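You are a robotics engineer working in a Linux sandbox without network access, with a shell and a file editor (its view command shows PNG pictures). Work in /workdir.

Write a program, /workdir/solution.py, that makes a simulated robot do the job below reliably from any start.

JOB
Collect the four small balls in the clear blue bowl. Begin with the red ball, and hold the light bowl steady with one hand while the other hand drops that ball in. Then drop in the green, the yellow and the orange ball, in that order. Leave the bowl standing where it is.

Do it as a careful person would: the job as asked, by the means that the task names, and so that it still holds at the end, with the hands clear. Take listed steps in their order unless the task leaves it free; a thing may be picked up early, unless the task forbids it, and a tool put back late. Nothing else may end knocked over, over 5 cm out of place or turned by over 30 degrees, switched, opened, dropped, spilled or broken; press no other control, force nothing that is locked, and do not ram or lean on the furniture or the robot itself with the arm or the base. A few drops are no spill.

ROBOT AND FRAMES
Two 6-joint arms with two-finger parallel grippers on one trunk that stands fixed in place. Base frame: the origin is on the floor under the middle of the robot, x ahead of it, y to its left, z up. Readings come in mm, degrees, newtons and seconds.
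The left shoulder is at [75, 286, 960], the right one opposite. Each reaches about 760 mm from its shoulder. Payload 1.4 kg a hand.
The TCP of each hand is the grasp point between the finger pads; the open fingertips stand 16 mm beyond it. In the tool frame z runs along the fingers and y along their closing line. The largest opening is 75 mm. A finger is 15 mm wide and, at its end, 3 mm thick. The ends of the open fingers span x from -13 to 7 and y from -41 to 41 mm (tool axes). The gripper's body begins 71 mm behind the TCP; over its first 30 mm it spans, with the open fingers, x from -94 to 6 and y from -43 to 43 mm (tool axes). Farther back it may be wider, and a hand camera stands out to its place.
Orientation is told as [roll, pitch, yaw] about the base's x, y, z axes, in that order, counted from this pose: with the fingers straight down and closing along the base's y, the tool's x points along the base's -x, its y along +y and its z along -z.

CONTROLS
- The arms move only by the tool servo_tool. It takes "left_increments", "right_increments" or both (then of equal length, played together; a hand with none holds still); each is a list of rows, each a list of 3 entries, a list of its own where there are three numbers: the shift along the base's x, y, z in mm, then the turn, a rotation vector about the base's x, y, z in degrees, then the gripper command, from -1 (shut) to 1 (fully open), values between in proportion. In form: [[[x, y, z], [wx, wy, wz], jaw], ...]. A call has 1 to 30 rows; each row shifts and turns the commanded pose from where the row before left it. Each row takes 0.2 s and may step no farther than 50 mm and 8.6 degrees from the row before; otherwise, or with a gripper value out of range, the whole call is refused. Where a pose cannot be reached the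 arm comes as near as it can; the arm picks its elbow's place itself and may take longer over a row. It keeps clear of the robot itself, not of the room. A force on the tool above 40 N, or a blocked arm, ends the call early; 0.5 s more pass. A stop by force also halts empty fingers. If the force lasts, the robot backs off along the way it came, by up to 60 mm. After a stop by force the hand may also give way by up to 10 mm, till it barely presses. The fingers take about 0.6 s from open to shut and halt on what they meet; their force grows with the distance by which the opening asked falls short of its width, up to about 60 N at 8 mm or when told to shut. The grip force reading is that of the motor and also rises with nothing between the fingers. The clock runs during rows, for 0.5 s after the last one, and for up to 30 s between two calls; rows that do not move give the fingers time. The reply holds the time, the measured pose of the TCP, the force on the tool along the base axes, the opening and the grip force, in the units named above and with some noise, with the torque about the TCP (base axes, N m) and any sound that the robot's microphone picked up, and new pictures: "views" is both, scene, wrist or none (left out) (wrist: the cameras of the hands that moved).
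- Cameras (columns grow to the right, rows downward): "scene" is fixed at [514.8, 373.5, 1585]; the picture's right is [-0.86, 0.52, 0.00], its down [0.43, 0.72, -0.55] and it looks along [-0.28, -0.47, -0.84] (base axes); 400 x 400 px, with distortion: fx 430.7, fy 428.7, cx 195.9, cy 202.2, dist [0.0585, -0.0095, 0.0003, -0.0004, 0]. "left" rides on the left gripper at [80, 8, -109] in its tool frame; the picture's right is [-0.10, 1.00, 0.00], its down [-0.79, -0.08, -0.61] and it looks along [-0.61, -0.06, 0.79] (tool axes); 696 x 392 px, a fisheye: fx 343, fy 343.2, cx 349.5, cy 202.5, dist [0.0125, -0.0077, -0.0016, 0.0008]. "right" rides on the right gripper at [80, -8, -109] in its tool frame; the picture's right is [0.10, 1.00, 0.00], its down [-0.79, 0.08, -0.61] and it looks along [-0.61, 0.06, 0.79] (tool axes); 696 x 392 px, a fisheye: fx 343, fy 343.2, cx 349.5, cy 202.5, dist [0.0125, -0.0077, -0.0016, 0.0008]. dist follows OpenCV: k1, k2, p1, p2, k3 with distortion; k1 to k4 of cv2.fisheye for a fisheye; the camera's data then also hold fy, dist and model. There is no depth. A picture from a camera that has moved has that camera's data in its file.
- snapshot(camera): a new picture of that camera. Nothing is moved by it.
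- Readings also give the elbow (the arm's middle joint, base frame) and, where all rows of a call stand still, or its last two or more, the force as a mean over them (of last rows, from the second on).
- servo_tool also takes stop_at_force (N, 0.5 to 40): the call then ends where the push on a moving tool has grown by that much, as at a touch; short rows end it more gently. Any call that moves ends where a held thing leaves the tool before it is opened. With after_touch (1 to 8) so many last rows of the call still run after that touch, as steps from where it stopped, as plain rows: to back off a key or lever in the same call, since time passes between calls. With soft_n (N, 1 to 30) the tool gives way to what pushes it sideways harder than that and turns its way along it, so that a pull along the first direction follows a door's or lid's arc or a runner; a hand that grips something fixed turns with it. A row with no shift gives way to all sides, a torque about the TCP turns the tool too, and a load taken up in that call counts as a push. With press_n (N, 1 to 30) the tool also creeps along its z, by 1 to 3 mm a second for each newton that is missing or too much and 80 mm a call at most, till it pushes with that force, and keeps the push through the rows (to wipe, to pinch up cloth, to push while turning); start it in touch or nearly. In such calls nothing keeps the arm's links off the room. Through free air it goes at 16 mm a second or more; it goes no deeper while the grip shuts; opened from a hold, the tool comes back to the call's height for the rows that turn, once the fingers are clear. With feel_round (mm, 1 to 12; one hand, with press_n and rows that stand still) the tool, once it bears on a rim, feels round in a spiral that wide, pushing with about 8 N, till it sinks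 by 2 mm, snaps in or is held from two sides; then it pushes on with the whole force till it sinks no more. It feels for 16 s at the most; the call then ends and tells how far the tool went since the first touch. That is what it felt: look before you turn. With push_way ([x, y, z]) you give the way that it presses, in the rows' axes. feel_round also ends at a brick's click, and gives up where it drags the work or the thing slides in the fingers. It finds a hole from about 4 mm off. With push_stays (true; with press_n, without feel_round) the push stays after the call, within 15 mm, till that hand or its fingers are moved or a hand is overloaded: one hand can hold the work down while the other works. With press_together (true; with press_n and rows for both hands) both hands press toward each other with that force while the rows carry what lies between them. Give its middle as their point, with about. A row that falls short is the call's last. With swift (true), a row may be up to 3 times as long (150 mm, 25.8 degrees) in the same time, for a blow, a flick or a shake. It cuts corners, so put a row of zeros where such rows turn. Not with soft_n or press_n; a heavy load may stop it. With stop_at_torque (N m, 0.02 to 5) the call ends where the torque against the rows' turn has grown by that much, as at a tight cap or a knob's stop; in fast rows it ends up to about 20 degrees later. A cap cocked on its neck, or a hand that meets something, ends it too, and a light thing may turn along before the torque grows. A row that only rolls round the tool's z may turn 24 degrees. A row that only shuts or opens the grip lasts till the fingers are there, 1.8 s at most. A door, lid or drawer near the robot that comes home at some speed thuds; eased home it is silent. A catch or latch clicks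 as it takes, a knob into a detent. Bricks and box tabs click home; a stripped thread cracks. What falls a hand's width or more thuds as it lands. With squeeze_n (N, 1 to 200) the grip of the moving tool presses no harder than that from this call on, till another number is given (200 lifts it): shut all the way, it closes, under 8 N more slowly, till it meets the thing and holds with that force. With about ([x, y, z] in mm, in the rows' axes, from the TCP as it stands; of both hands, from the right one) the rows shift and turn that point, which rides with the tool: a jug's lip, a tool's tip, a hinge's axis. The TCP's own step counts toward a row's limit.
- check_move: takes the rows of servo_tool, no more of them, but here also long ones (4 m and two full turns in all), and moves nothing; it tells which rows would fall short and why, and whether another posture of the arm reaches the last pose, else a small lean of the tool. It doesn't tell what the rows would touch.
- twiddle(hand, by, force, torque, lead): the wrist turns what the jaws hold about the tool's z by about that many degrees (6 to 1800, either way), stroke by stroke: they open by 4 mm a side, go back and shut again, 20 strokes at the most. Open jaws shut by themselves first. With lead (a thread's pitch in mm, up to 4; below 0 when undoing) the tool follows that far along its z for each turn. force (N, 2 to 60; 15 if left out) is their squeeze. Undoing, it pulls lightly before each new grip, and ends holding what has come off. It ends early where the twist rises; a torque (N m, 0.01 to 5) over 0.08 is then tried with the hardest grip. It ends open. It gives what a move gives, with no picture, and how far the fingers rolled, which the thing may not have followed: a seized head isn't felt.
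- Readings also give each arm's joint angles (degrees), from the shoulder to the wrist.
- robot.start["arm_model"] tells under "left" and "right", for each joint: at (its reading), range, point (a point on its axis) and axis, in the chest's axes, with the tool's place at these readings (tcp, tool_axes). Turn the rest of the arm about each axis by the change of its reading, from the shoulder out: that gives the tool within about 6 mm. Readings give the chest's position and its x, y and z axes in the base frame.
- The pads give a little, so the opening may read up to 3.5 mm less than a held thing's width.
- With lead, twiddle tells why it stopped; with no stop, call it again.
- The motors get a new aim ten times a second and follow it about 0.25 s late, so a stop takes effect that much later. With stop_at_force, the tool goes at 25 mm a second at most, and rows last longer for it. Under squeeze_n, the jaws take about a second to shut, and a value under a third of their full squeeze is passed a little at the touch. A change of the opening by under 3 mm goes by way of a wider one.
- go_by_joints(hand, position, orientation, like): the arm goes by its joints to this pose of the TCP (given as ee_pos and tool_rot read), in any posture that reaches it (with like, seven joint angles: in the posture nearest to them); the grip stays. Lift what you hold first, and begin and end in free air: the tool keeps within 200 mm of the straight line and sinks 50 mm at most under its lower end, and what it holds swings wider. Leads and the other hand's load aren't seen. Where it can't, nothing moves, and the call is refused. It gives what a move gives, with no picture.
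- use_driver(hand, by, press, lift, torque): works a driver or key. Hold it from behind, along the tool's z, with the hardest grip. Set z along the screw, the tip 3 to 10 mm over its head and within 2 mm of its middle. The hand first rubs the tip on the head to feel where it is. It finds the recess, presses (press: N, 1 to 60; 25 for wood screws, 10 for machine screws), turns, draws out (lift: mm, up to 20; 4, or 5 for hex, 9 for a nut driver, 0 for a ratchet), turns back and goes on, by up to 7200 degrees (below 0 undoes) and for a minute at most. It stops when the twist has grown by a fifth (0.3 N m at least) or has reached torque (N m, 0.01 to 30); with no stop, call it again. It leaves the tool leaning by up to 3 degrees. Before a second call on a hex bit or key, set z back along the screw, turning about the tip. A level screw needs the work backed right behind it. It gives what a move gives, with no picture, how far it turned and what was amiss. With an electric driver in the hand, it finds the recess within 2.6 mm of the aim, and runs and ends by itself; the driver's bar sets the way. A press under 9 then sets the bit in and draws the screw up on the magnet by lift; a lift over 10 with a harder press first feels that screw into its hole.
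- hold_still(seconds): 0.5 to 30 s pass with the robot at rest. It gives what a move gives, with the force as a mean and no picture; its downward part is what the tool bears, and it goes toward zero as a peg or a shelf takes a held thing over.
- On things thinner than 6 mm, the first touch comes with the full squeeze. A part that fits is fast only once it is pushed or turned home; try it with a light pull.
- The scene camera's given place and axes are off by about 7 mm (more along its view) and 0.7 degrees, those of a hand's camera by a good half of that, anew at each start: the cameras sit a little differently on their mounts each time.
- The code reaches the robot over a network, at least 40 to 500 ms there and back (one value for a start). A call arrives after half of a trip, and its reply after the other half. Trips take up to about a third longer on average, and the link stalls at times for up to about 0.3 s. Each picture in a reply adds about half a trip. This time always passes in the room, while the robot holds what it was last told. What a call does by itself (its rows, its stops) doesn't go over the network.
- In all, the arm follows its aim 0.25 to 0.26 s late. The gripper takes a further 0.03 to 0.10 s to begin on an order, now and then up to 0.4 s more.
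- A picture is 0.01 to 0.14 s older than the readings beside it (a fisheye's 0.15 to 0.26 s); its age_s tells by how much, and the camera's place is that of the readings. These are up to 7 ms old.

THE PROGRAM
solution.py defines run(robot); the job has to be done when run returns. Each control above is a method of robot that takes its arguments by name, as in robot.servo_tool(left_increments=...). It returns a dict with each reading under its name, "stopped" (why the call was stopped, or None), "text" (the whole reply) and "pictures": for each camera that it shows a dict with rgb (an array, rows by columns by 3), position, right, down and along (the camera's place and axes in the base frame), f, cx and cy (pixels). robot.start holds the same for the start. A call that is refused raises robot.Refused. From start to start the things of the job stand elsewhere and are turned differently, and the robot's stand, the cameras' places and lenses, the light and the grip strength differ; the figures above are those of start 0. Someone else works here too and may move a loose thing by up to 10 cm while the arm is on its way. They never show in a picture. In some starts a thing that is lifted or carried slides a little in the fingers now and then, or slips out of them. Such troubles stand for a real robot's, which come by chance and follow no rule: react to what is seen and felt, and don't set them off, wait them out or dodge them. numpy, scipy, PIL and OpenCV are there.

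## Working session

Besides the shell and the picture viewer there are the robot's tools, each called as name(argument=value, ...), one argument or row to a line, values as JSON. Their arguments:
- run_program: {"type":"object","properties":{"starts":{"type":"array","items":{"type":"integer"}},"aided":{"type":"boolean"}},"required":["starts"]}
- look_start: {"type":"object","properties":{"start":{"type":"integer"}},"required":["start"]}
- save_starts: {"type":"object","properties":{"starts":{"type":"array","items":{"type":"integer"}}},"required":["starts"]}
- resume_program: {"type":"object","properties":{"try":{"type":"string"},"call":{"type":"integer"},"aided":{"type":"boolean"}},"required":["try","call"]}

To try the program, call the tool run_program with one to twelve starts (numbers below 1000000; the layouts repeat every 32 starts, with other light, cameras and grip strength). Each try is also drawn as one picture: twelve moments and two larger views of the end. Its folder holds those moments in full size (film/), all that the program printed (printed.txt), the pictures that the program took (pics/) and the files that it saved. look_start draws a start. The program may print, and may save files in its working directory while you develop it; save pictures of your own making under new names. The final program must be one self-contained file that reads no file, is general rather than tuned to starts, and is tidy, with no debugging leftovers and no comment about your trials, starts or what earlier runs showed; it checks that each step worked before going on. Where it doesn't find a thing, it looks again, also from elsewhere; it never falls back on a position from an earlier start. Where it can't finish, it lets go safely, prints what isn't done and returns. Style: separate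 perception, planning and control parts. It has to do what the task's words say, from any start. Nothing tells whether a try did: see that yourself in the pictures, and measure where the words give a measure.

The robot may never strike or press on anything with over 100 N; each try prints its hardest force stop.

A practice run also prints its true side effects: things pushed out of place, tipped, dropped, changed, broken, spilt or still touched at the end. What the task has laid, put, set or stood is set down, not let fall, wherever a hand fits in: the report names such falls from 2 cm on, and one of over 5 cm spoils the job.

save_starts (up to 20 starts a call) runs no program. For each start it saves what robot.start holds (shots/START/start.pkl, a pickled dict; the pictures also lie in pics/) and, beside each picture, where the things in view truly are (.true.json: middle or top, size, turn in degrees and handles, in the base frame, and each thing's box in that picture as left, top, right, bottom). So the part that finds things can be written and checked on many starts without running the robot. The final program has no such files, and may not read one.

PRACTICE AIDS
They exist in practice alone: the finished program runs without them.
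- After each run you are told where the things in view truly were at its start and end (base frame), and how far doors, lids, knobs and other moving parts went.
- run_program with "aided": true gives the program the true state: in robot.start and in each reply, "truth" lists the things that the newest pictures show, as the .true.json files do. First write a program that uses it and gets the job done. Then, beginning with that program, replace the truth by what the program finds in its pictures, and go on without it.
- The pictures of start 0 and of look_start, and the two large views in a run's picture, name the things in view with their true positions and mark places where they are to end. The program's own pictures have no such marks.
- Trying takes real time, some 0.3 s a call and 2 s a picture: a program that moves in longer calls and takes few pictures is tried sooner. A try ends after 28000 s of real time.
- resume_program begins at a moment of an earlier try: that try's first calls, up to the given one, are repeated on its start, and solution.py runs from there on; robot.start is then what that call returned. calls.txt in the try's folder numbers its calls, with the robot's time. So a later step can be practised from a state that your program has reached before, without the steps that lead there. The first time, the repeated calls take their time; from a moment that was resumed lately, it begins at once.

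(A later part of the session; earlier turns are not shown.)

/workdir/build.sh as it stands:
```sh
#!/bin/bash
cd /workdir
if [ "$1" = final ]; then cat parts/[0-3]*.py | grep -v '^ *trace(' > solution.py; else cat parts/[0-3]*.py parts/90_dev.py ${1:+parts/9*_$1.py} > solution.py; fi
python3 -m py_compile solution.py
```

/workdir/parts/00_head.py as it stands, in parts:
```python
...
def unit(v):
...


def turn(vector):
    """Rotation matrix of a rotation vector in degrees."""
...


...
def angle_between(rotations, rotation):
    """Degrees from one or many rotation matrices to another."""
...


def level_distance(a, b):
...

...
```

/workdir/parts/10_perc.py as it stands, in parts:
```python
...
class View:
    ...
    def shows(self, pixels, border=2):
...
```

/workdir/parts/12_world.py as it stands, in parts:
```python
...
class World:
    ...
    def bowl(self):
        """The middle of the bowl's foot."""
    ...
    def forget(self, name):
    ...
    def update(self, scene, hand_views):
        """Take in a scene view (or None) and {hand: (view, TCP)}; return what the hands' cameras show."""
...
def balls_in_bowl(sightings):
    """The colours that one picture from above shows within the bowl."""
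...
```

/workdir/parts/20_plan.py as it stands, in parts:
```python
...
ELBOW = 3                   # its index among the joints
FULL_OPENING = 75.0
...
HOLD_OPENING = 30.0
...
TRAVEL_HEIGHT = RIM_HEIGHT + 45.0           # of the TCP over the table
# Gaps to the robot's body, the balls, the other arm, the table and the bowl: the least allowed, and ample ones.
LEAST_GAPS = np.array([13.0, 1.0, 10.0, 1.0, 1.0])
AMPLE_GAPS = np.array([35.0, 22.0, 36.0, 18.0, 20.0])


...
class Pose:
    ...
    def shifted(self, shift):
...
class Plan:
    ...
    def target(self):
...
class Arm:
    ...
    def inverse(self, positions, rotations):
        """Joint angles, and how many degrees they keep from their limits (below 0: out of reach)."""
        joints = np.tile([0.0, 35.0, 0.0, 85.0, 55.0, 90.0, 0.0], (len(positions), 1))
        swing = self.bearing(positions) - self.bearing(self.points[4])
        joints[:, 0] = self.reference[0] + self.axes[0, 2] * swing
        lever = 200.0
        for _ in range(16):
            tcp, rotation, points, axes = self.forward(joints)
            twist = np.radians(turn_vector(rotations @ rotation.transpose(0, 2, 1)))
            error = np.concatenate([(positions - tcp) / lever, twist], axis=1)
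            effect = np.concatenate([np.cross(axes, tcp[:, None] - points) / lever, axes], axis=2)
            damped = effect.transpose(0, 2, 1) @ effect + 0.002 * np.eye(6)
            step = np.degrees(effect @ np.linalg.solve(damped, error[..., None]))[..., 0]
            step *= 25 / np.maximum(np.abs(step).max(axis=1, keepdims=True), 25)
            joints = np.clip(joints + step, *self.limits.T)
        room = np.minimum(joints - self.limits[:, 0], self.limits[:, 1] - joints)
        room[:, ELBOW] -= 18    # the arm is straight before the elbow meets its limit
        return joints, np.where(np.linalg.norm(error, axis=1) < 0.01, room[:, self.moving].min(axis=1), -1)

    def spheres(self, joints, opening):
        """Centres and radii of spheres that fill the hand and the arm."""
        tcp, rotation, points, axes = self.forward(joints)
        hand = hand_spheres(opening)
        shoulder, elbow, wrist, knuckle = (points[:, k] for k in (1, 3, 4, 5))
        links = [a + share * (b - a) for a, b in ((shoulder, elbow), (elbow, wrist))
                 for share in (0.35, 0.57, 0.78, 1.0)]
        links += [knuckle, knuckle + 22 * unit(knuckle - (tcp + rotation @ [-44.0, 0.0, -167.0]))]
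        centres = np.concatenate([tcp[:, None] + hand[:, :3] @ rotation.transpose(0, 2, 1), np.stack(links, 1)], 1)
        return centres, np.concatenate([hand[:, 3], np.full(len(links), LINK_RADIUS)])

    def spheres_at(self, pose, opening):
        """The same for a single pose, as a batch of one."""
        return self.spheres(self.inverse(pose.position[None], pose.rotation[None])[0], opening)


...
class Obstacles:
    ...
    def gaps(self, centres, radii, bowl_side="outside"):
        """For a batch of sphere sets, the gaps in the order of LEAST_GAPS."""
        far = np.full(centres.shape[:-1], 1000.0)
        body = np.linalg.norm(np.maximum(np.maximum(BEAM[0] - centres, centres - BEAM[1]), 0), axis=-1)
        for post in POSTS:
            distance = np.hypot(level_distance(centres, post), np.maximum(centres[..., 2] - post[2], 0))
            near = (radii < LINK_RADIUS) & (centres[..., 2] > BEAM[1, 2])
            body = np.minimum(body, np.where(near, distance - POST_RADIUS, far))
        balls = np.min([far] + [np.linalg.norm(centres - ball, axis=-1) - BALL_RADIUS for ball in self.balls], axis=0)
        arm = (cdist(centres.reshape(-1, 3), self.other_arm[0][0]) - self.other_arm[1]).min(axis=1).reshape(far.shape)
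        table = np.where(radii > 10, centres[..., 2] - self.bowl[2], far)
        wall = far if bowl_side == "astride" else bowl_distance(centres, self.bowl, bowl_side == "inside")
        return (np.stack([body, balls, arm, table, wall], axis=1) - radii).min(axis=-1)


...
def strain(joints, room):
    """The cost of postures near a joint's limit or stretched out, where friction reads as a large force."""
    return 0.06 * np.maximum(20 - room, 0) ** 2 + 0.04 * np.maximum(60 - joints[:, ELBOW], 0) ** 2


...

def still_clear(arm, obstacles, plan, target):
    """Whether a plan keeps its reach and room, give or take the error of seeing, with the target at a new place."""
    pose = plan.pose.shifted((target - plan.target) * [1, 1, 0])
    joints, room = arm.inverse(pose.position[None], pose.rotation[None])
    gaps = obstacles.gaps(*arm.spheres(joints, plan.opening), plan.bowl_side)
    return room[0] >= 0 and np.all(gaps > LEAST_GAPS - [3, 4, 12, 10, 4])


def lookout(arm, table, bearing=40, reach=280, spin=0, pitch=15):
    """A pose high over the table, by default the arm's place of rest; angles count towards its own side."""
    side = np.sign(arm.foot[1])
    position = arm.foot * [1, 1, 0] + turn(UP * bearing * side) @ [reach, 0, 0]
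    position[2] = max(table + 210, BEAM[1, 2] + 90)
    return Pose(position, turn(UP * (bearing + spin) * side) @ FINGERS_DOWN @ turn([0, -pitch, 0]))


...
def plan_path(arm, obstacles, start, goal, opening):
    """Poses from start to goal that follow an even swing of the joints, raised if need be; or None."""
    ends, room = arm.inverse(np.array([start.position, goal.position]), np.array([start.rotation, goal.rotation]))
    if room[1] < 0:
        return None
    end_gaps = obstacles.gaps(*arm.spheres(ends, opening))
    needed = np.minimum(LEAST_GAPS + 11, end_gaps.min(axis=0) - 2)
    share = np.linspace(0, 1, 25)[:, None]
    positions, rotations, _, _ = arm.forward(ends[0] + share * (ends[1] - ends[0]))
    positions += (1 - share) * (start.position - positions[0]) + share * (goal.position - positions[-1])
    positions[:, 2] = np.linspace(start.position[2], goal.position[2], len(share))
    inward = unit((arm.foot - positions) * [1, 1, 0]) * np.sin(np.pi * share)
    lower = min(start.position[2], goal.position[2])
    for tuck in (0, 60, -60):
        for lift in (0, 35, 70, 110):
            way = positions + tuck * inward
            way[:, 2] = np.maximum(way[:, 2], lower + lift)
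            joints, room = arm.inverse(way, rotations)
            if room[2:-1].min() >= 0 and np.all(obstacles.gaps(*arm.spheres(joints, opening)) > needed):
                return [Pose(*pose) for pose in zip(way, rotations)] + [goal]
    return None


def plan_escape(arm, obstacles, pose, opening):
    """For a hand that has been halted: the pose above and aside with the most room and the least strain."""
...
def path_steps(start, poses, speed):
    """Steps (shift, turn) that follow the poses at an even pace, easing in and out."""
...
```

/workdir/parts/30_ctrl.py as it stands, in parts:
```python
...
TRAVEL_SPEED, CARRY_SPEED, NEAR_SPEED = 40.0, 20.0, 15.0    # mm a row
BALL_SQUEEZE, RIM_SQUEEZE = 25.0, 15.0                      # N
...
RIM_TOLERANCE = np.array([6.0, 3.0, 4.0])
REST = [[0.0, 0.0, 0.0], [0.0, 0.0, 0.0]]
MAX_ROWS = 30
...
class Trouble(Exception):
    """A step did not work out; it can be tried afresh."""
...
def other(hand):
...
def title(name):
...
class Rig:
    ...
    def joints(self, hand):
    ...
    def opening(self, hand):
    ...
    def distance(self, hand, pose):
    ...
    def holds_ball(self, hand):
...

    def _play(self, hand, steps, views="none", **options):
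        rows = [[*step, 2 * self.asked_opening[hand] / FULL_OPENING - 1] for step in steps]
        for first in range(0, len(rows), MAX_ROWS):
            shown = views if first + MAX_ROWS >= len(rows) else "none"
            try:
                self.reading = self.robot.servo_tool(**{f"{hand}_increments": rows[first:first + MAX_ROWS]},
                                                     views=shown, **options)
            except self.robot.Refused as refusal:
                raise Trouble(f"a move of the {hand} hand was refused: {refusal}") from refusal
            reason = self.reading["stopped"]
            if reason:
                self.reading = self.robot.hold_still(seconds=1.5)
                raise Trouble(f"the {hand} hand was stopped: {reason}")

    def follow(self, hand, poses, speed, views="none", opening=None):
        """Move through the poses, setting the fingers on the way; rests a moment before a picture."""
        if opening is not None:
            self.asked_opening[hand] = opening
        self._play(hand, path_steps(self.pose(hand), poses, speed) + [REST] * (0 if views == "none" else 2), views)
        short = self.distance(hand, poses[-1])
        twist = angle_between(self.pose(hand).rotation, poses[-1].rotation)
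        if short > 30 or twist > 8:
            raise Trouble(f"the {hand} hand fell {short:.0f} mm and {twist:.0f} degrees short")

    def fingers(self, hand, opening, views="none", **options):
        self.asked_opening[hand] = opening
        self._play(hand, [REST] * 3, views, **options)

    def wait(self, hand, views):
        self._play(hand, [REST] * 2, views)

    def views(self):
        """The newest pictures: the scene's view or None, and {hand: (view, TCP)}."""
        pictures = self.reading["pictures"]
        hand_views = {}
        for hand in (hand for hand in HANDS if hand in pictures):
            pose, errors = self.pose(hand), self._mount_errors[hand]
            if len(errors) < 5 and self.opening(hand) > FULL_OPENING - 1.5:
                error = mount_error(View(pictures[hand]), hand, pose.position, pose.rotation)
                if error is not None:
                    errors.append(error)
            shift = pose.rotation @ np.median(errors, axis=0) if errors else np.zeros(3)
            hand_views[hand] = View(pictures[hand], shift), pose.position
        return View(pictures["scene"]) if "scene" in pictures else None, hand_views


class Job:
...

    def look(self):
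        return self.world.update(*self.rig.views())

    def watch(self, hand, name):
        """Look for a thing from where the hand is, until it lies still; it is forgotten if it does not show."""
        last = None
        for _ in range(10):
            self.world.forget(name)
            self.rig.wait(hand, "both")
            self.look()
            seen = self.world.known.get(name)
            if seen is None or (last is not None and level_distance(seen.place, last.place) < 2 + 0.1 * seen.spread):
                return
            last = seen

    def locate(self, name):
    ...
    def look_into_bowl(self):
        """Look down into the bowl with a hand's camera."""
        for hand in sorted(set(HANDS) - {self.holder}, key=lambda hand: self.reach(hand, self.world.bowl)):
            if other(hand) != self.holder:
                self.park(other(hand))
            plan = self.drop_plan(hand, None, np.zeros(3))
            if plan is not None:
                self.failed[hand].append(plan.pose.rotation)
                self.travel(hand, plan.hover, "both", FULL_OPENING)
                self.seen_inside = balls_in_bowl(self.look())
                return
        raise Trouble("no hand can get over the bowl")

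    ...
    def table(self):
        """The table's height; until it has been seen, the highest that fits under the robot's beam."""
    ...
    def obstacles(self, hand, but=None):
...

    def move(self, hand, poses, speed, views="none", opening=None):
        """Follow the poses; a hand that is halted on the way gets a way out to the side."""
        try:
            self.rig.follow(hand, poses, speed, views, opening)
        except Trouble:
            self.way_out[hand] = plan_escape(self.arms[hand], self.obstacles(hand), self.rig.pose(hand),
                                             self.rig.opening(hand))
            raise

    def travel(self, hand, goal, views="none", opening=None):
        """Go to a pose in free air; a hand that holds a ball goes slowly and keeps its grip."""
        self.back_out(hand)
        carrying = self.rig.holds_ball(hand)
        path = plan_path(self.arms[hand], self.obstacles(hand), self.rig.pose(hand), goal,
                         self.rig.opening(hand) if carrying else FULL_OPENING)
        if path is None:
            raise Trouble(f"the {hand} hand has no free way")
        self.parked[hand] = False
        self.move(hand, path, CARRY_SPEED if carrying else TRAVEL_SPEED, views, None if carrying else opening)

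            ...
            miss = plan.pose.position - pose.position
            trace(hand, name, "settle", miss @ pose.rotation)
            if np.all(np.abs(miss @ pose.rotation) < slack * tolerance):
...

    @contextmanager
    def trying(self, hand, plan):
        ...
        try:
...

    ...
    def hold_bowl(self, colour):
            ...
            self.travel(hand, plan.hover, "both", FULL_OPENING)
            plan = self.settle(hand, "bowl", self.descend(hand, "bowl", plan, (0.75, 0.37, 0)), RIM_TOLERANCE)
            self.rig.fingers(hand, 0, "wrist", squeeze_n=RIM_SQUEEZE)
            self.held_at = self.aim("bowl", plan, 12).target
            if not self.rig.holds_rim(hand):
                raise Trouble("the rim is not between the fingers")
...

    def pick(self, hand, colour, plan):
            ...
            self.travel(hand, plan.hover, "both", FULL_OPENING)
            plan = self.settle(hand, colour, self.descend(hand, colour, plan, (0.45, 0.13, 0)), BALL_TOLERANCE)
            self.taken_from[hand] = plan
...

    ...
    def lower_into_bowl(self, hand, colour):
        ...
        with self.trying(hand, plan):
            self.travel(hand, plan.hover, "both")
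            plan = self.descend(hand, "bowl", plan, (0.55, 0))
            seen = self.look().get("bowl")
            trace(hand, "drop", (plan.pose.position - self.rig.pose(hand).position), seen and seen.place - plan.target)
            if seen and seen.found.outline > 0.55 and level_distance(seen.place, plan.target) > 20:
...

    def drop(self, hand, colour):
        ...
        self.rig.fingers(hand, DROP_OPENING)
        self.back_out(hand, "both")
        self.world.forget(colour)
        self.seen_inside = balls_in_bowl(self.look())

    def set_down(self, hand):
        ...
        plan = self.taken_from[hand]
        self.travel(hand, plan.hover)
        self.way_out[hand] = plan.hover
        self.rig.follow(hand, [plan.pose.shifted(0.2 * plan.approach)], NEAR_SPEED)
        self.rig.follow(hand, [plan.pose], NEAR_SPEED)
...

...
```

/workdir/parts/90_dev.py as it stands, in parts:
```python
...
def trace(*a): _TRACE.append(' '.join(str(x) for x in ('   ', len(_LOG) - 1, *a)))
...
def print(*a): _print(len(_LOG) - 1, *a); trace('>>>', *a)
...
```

```bash
cd /workdir && cp -r parts parts_v3 && python3 - <<'EOF'
def sub(s, old, new):
    assert s.count(old) == 1, (s.count(old), old)
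    return s.replace(old, new)
p='parts/20_plan.py'; s=open(p).read()
s=sub(s,'''# Gaps to the robot's body, the balls, the other arm, the table and the bowl: the least allowed, and ample ones.
LEAST_GAPS = np.array([13.0, 1.0, 10.0, 1.0, 1.0])
AMPLE_GAPS = np.array([35.0, 22.0, 36.0, 18.0, 20.0])
''','''
# Gaps to the robot's body, the other arm, the balls, the table and the bowl.
AMPLE_GAPS = np.array([35.0, 36.0, 22.0, 18.0, 20.0])
PASSING_GAPS = np.array([24.0, 21.0, 12.0, 12.0, 20.0])     # needed on the way
LEAST_GAPS = np.array([13.0, 10.0, 1.0, 1.0, 1.0])          # needed at a target
SEEING_ERRORS = np.array([3.0, 12.0, 4.0, 10.0, 4.0])       # by which a new look may shrink them
''')
s=sub(s,'np.stack([body, balls, arm, table, wall], axis=1)','np.stack([body, arm, balls, table, wall], axis=1)')
s=sub(s,'''room[:, ELBOW] -= 18    # the arm is straight before the elbow meets its limit''','''room[:, ELBOW] -= 26    # a nearly straight arm does not follow its commands''')
s=sub(s,'0.04 * np.maximum(60 - joints[:, ELBOW], 0) ** 2','0.035 * np.maximum(72 - joints[:, ELBOW], 0) ** 2')
old=s[s.index("def still_clear("):s.index("def lookout(")]
new='''def still_good(arm, obstacles, plan, aimed):
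    """Whether a plan keeps its room, and is in reach, now that it has been aimed anew."""
    moved = plan.pose.shifted((aimed.target - plan.target) * [1, 1, 0])
    gaps = obstacles.gaps(*arm.spheres_at(moved, plan.opening), plan.bowl_side)
    _, room = arm.solve([aimed.pose, aimed.hover])
    return np.all(gaps > LEAST_GAPS - SEEING_ERRORS) and np.all(room >= 0)


'''
s=s.replace(old,new)
s=sub(s,'''    def spheres(self, joints, opening):''','''    def solve(self, poses):
        return self.inverse(np.array([pose.position for pose in poses]), np.array([pose.rotation for pose in poses]))

    def spheres(self, joints, opening):''')
s=sub(s,'self.spheres(self.inverse(pose.position[None], pose.rotation[None])[0], opening)','self.spheres(self.solve([pose])[0], opening)')
s=sub(s,'''    ends, room = arm.inverse(np.array([start.position, goal.position]), np.array([start.rotation, goal.rotation]))
''','''    ends, room = arm.solve([start, goal])
''')
s=sub(s,'''    end_gaps = obstacles.gaps(*arm.spheres(ends, opening))
    needed = np.minimum(LEAST_GAPS + 11, end_gaps.min(axis=0) - 2)
''','''    needed = np.minimum(PASSING_GAPS, obstacles.gaps(*arm.spheres(ends, opening)).min(axis=0) - 2)
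    needed[2:] = PASSING_GAPS[2:]       # from what is on the table the hand can always rise first
''')
s=sub(s,'''    lower = min(start.position[2], goal.position[2])
''','''    lower = max(min(start.position[2], goal.position[2]), obstacles.bowl[2] + TRAVEL_HEIGHT)
''')
s=sub(s,'for lift in (0, 35, 70, 110):','for lift in (0, 15, 35, 70, 110):')
open(p,'w').write(s)

p='parts/30_ctrl.py'; s=open(p).read()
s=sub(s,'''REST = [[0.0''','''SAG = 12.0                                                  # by which a hand falls short when it turns to rise
REST = [[0.0''')
old=s[s.index("    def _play(self"):s.index("    def views(self):")]
new='''    def _play(self, hand, steps, views="none", **options):
        rows = [[*step, 2 * self.asked_opening[hand] / FULL_OPENING - 1] for step in steps]
        for first in range(0, len(rows), MAX_ROWS):
            try:
                self.reading = self.robot.servo_tool(**{f"{hand}_increments": rows[first:first + MAX_ROWS]},
                                                     views=views, **options)
            except self.robot.Refused as refusal:
                raise Trouble(f"a move of the {hand} hand was refused: {refusal}") from refusal
            reason = self.reading["stopped"]
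            if reason:
                self.reading = self.robot.hold_still(seconds=1.5)
                raise Trouble(f"the {hand} hand was stopped: {reason}")

    def follow(self, hand, poses, speed, opening=None):
        """Move through the poses, setting the fingers on the way."""
        if opening is not None:
            self.asked_opening[hand] = opening
        self._play(hand, path_steps(self.pose(hand), poses, speed) + [REST])
        short = self.distance(hand, poses[-1])
        twist = angle_between(self.pose(hand).rotation, poses[-1].rotation)
        if short > 30 or twist > 8:
            raise Trouble(f"the {hand} hand fell {short:.0f} mm and {twist:.0f} degrees short")

    def fingers(self, hand, opening, **options):
        self.asked_opening[hand] = opening
        self._play(hand, [REST] * 3, **options)

    def take_pictures(self, hand, views):
        """Pictures are older than their readings, so they only count once the hand is at rest."""
        for _ in range(5):
            before = self.pose(hand)
            self._play(hand, [REST], views)
            trace("rest", round(self.distance(hand, before), 1))
            if self.distance(hand, before) < 3:
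                return
        raise Trouble(f"the {hand} hand does not come to rest")

'''
s=s.replace(old,new)
s=sub(s,'''    def look(self):
        return self.world.update(*self.rig.views())
''','''    def look(self, hand, views="both"):
        """Take in new pictures; returns what the hand's own camera shows."""
        self.rig.take_pictures(hand, views)
        return self.world.update(*self.rig.views())
''')
s=sub(s,'''            self.rig.wait(hand, "both")
            self.look()
''','''            self.look(hand)
''')
s=sub(s,'''                self.travel(hand, plan.hover, "both", FULL_OPENING)
                self.seen_inside = balls_in_bowl(self.look())
''','''                self.travel(hand, plan.hover)
                self.seen_inside = balls_in_bowl(self.look(hand))
''')
old=s[s.index("    def move(self"):s.index("    @contextmanager")]
new='''    def move(self, hand, poses, speed, opening=None):
        """Follow the poses; a hand that is halted on the way gets a way out to the side."""
        try:
            self.rig.follow(hand, poses, speed, opening)
        except Trouble:
            self.way_out[hand] = plan_escape(self.arms[hand], self.obstacles(hand), self.rig.pose(hand),
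                                             self.rig.opening(hand))
            raise

    def travel(self, hand, goal):
        """Go to a pose in free air; an empty hand opens, one that holds a ball goes slowly."""
        self.back_out(hand)
        carrying = self.rig.holds_ball(hand)
        path = plan_path(self.arms[hand], self.obstacles(hand), self.rig.pose(hand), goal,
                         self.rig.opening(hand) if carrying else FULL_OPENING)
        if path is None:
            raise Trouble(f"the {hand} hand has no free way")
        self.parked[hand] = False
        self.move(hand, path, *((CARRY_SPEED, None) if carrying else (TRAVEL_SPEED, FULL_OPENING)))

    def back_out(self, hand):
        """Raise a hand that is down at a ball or the bowl; of all it grips it takes only a ball along."""
        if self.way_out[hand] is None:
            return
        if self.rig.asked_opening[hand] == 0 and not self.rig.holds_ball(hand):
            self.rig.fingers(hand, HOLD_OPENING)
        if hand == self.holder:
            self.holder = None
        self.move(hand, [self.way_out[hand].shifted(SAG * UP)], CARRY_SPEED)
        self.way_out[hand] = None

    def park(self, hand):
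        if hand == self.holder:
            self.park(other(hand))
        if not self.parked[hand]:
            self.travel(hand, lookout(self.arms[hand], self.table()))
            self.parked[hand] = True

    def aim(self, hand, name, plan, leeway, views="wrist"):
        """The plan, set on its target as a new picture of the hand's camera shows that."""
        seen = self.look(hand, views).get(name)
        if seen is None:
            if name != "bowl" or self.holder is None:
                self.world.forget(name)
            raise Trouble(f"{title(name)} does not show under the hand")
        trace("jump", name, leeway, seen.place - plan.target, round(self.rig.joints(hand)[3]))
        if max(level_distance(seen.place, plan.target), abs(seen.place[2] - plan.target[2])) > leeway:
            raise Trouble(f"{title(name)} is not where it was")
        rotation = plan.pose.rotation
        if name == "bowl":
            rotation = turn(np.degrees(np.cross(plan.upright, seen.found.normal))) @ rotation
            plan = replace(plan, upright=seen.found.normal)
        return replace(plan, pose=Pose(seen.place - rotation @ plan.point, rotation))

    def descend(self, hand, name, plan, shares):
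        """Go to the plan and down its approach in stages, aiming anew before each; returns it as last aimed."""
        self.travel(hand, plan.hover)
        aimed = plan
        for stage, share in enumerate(shares):
            aimed = self.aim(hand, name, aimed, *((20, "wrist") if stage else (40, "both")))
            trace(hand, name, share, (aimed.pose.position - self.rig.pose(hand).position) @ aimed.pose.rotation)
            if not still_good(self.arms[hand], self.obstacles(hand, but=name), plan, aimed):
                raise Trouble(f"{title(name)} is harder to get at than it seemed")
            if self.rig.asked_opening[hand] > plan.opening:
                self.rig.fingers(hand, plan.opening)
            self.way_out[hand] = aimed.hover
            self.rig.follow(hand, [aimed.pose.shifted(share * plan.approach)], NEAR_SPEED)
        return aimed

    def settle(self, hand, name, plan, tolerance):
        """Correct the hand's place till it is within the tolerance; a short run-up frees joints that stick."""
        for slack in (1.0, 1.1, 1.25, 1.4, 1.5):
            plan = self.aim(hand, name, plan, 12)
            pose = self.rig.pose(hand)
            miss = plan.pose.position - pose.position
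            trace(hand, name, "settle", miss @ pose.rotation)
            if np.all(np.abs(miss @ pose.rotation) < slack * tolerance):
                self.way_out[hand] = plan.hover
                return plan
            goal = pose.shifted(0.7 * miss)
            self.rig.follow(hand, [goal.shifted(28 * unit(plan.approach)), goal], NEAR_SPEED)
        raise Trouble(f"the {hand} hand does not settle at {title(name)}")

'''
s=s.replace(old,new)
s=sub(s,'''            self.travel(hand, plan.hover, "both", FULL_OPENING)
            plan = self.settle(hand, "bowl"''','''            plan = self.settle(hand, "bowl"''')
s=sub(s,'''            self.rig.fingers(hand, 0, "wrist", squeeze_n=RIM_SQUEEZE)
            self.held_at = self.aim("bowl", plan, 12).target
''','''            self.rig.fingers(hand, 0, squeeze_n=RIM_SQUEEZE)
            self.held_at = self.aim(hand, "bowl", plan, 12).target
''')
s=sub(s,'''            self.travel(hand, plan.hover, "both", FULL_OPENING)
            plan = self.settle(hand, colour''','''            plan = self.settle(hand, colour''')
s=sub(s,'''            self.travel(hand, plan.hover, "both")
            plan = self.descend(hand, "bowl", plan, (0.55, 0))
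            seen = self.look().get("bowl")
''','''            plan = self.descend(hand, "bowl", plan, (0.55, 0))
            seen = self.look(hand, "wrist").get("bowl")
''')
s=sub(s,'''        self.back_out(hand, "both")
        self.world.forget(colour)
        self.seen_inside = balls_in_bowl(self.look())
''','''        self.back_out(hand)
        self.world.forget(colour)
        self.seen_inside = balls_in_bowl(self.look(hand))
''')
s=sub(s,'''        self.look()
        for hand in HANDS:
            with suppress(Trouble):
                self.park(hand, "wrist")
                self.look()
''','''        self.world.update(*self.rig.views())
        for hand in HANDS:
            with suppress(Trouble):
                self.park(hand)
                self.look(hand, "wrist")
''')
open(p,'w').write(s)
EOF
./build.sh; grep -n 'look()\|"both"\|"wrist"\|\.wait(' parts/30_ctrl.py
cat > ev6s.py <<'EOF'
import re,sys
for blk in re.split(r'\n(?=\d+ bowl)',open(sys.argv[1]).read()):
    ls=blk.split('\n'); s=ls[0].split()[0]
    hs=[re.sub(r' at .* (drop \[[^\]]*\])',r' \1',l.strip()) for l in ls[1:3] if 'none' not in l]
    best={}
    for c,h,cost,e in re.findall(r'(\w)([LR]):(\d+)\((\d+)',ls[3]): best[c]=min(best.get(c,(999,)),(int(cost),int(e)))
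    print(s,re.sub(r'\s+',' ',hs[0]) if hs else 'NONE','|',best)
EOF
python3 ev6.py > ev6_c.txt 2>&1; python3 ev6s.py ev6_c.txt
```

```text
132:    def look(self, hand, views="both"):
240:    def aim(self, hand, name, plan, leeway, views="wrist"):
261:            aimed = self.aim(hand, name, aimed, *((20, "wrist") if stage else (40, "both")))
359:            seen = self.look(hand, "wrist").get("bowl")
456:                self.look(hand, "wrist")
0 left holds: 49 drop [12. -8. -0.] [113. 27. 115. 89. 11.] elb [101, 96] [89, 80] [106, 103] | {'g': (57, 72), 'y': (52, 64), 'o': (45, 93)}
1 left holds: 61 drop [12. 5. -0.] [ 97. 29. 118. 85. 4.] elb [108, 104] [127, 118] [103, 99] | {'g': (42, 87), 'y': (27, 118), 'o': (32, 118)}
2 left holds: 54 drop [12. -8. -0.] [ 80. 24. 148. 89. 10.] elb [111, 106] [96, 87] [79, 75] | {'g': (57, 70), 'y': (45, 79), 'o': (40, 80)}
3 left holds: 76 drop [12. -8. -0.] [120. 23. 107. 92. 12.] elb [102, 100] [73, 62] [74, 67] | {'g': (68, 72), 'y': (42, 91), 'o': (52, 78)}
4 left holds: 76 drop [ 12. -8. -45.] [ 78. 19. 166. 91. 11.] elb [110, 101] [74, 62] [87, 88] | {'g': (38, 87), 'y': (32, 117), 'o': (46, 80)}
5 left holds: 50 drop [12. -8. -0.] [132. 27. 121. 89. 11.] elb [101, 95] [102, 94] [93, 90] | {'g': (63, 74), 'y': (40, 79), 'o': (62, 78)}
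6 left holds: 81 drop [ 12. -20. -15.] [ 74. 24. 147. 90. 12.] elb [93, 90] [79, 70] [114, 109] | {'g': (40, 85), 'y': (69, 63), 'o': (52, 67)}
7 left holds: 99 drop [ 12. 5. -30.] [30. 24. 94. 88. 4.] elb [130, 120] [75, 64] [73, 75] | {'g': (34, 118), 'y': (43, 98), 'o': (34, 111)}
8 left holds: 67 drop [12. -8. -0.] [118. 26. 147. 92. 12.] elb [90, 86] [86, 76] [70, 64] | {'g': (38, 87), 'y': (42, 92), 'o': (64, 77)}
9 left holds: 60 drop [12. -8. -0.] [ 91. 25. 210. 91. 11.] elb [108, 102] [88, 78] [78, 74] | {'g': (48, 71), 'y': (51, 77), 'o': (38, 86)}
10 left holds: 61 drop [ 12. -8. -15.] [116. 25. 139. 91. 11.] elb [73, 66] [87, 77] [68, 65] | {'g': (70, 74), 'y': (42, 94), 'o': (70, 76)}
11 left holds: 58 drop [ 12. -20. -15.] [ 40. 25. 113. 86. 12.] elb [112, 107] [84, 75] [107, 104] | {'g': (60, 67), 'y': (34, 99), 'o': (50, 67)}
12 left holds: 52 drop [12. -8. 15.] [115. 27. 100. 89. 11.] elb [108, 103] [89, 80] [66, 62] | {'g': (51, 84), 'y': (56, 64), 'o': (46, 79)}
13 left holds: 64 drop [ 12. -8. -15.] [ 95. 23. 151. 91. 11.] elb [101, 97] [84, 73] [93, 88] | {'g': (36, 94), 'y': (46, 69), 'o': (32, 105)}
14 left holds: 64 drop [ 12. -20. -15.] [87. 24. 91. 87. 12.] elb [92, 89] [85, 75] [108, 103] | {'g': (36, 96), 'y': (38, 96), 'o': (27, 115)}
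15 left holds: 76 drop [ 12. -20. 15.] [116. 21. 154. 86. 9.] elb [98, 95] [79, 70] [69, 63] | {'g': (77, 82), 'y': (59, 69), 'o': (50, 95)}
16 left holds: 85 drop [ 12. -8. -30.] [110. 22. 90. 93. 13.] elb [105, 97] [80, 71] [59, 59] | {'g': (44, 80), 'y': (77, 80), 'o': (56, 75)}
17 left holds: 64 drop [ 12. -20. -15.] [ 51. 24. 124. 87. 12.] elb [109, 104] [89, 79] [105, 102] | {'g': (50, 67), 'y': (34, 99), 'o': (37, 90)}
18 left holds: 64 drop [ 12. -8. -15.] [73. 23. 99. 91. 11.] elb [110, 105] [85, 75] [93, 89] | {'g': (54, 69), 'y': (33, 107), 'o': (36, 95)}
19 left holds: 61 drop [ 12. -20. -15.] [ 98. 25. 126. 86. 12.] elb [91, 87] [88, 78] [103, 99] | {'g': (43, 71), 'y': (29, 115), 'o': (37, 95)}
20 left holds: 63 drop [12. -8. -0.] [109. 26. 124. 91. 11.] elb [106, 101] [74, 63] [105, 102] | {'g': (60, 78), 'y': (38, 87), 'o': (42, 91)}
21 left holds: 65 drop [12. 5. -0.] [ 83. 29. 126. 85. 4.] elb [112, 108] [98, 90] [107, 103] | {'g': (35, 108), 'y': (26, 116), 'o': (54, 65)}
22 left holds: 61 drop [ 12. -20. -15.] [105. 25. 91. 86. 12.] elb [90, 86] [89, 80] [99, 95] | {'g': (45, 81), 'y': (36, 102), 'o': (36, 94)}
23 left holds: 72 drop [ 12. -20. -15.] [ 45. 24. 130. 89. 12.] elb [109, 105] [88, 78] [108, 105] | {'g': (45, 70), 'y': (42, 70), 'o': (29, 112)}
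24 left holds: 54 drop [ 12. -20. -15.] [ 84. 25. 119. 86. 12.] elb [99, 94] [99, 90] [100, 96] | {'g': (62, 62), 'y': (56, 80), 'o': (50, 68)}
25 left holds: 65 drop [ 12. -8. -15.] [113. 23. 176. 91. 11.] elb [94, 90] [80, 69] [90, 85] | {'g': (50, 68), 'y': (44, 74), 'o': (37, 90)}
26 left holds: 68 drop [12. 5. -0.] [ 89. 29. 104. 85. 4.] elb [114, 109] [97, 88] [103, 99] | {'g': (41, 84), 'y': (55, 80), 'o': (34, 106)}
27 left holds: 84 drop [ 12. -8. -15.] [128. 23. 164. 94. 13.] elb [87, 83] [83, 76] [89, 84] | {'g': (47, 67), 'y': (50, 76), 'o': (42, 85)}
28 left holds: 69 drop [ 12. -20. -15.] [106. 24. 109. 87. 12.] elb [97, 92] [74, 63] [76, 73] | {'g': (39, 82), 'y': (48, 86), 'o': (40, 80)}
29 left holds: 78 drop [ 12. -20. -15.] [117. 22. 191. 89. 10.] elb [89, 81] [78, 68] [69, 68] | {'g': (54, 64), 'y': (64, 67), 'o': (59, 66)}
30 left holds: 55 drop [12. -8. -0.] [128. 24. 156. 89. 11.] elb [109, 103] [85, 76] [86, 85] | {'g': (52, 73), 'y': (52, 69), 'o': (51, 77)}
31 left holds: 51 drop [12. -8. -0.] [116. 25. 132. 89. 11.] elb [104, 100] [105, 96] [69, 65] | {'g': (48, 82), 'y': (59, 71), 'o': (43, 98)}
```

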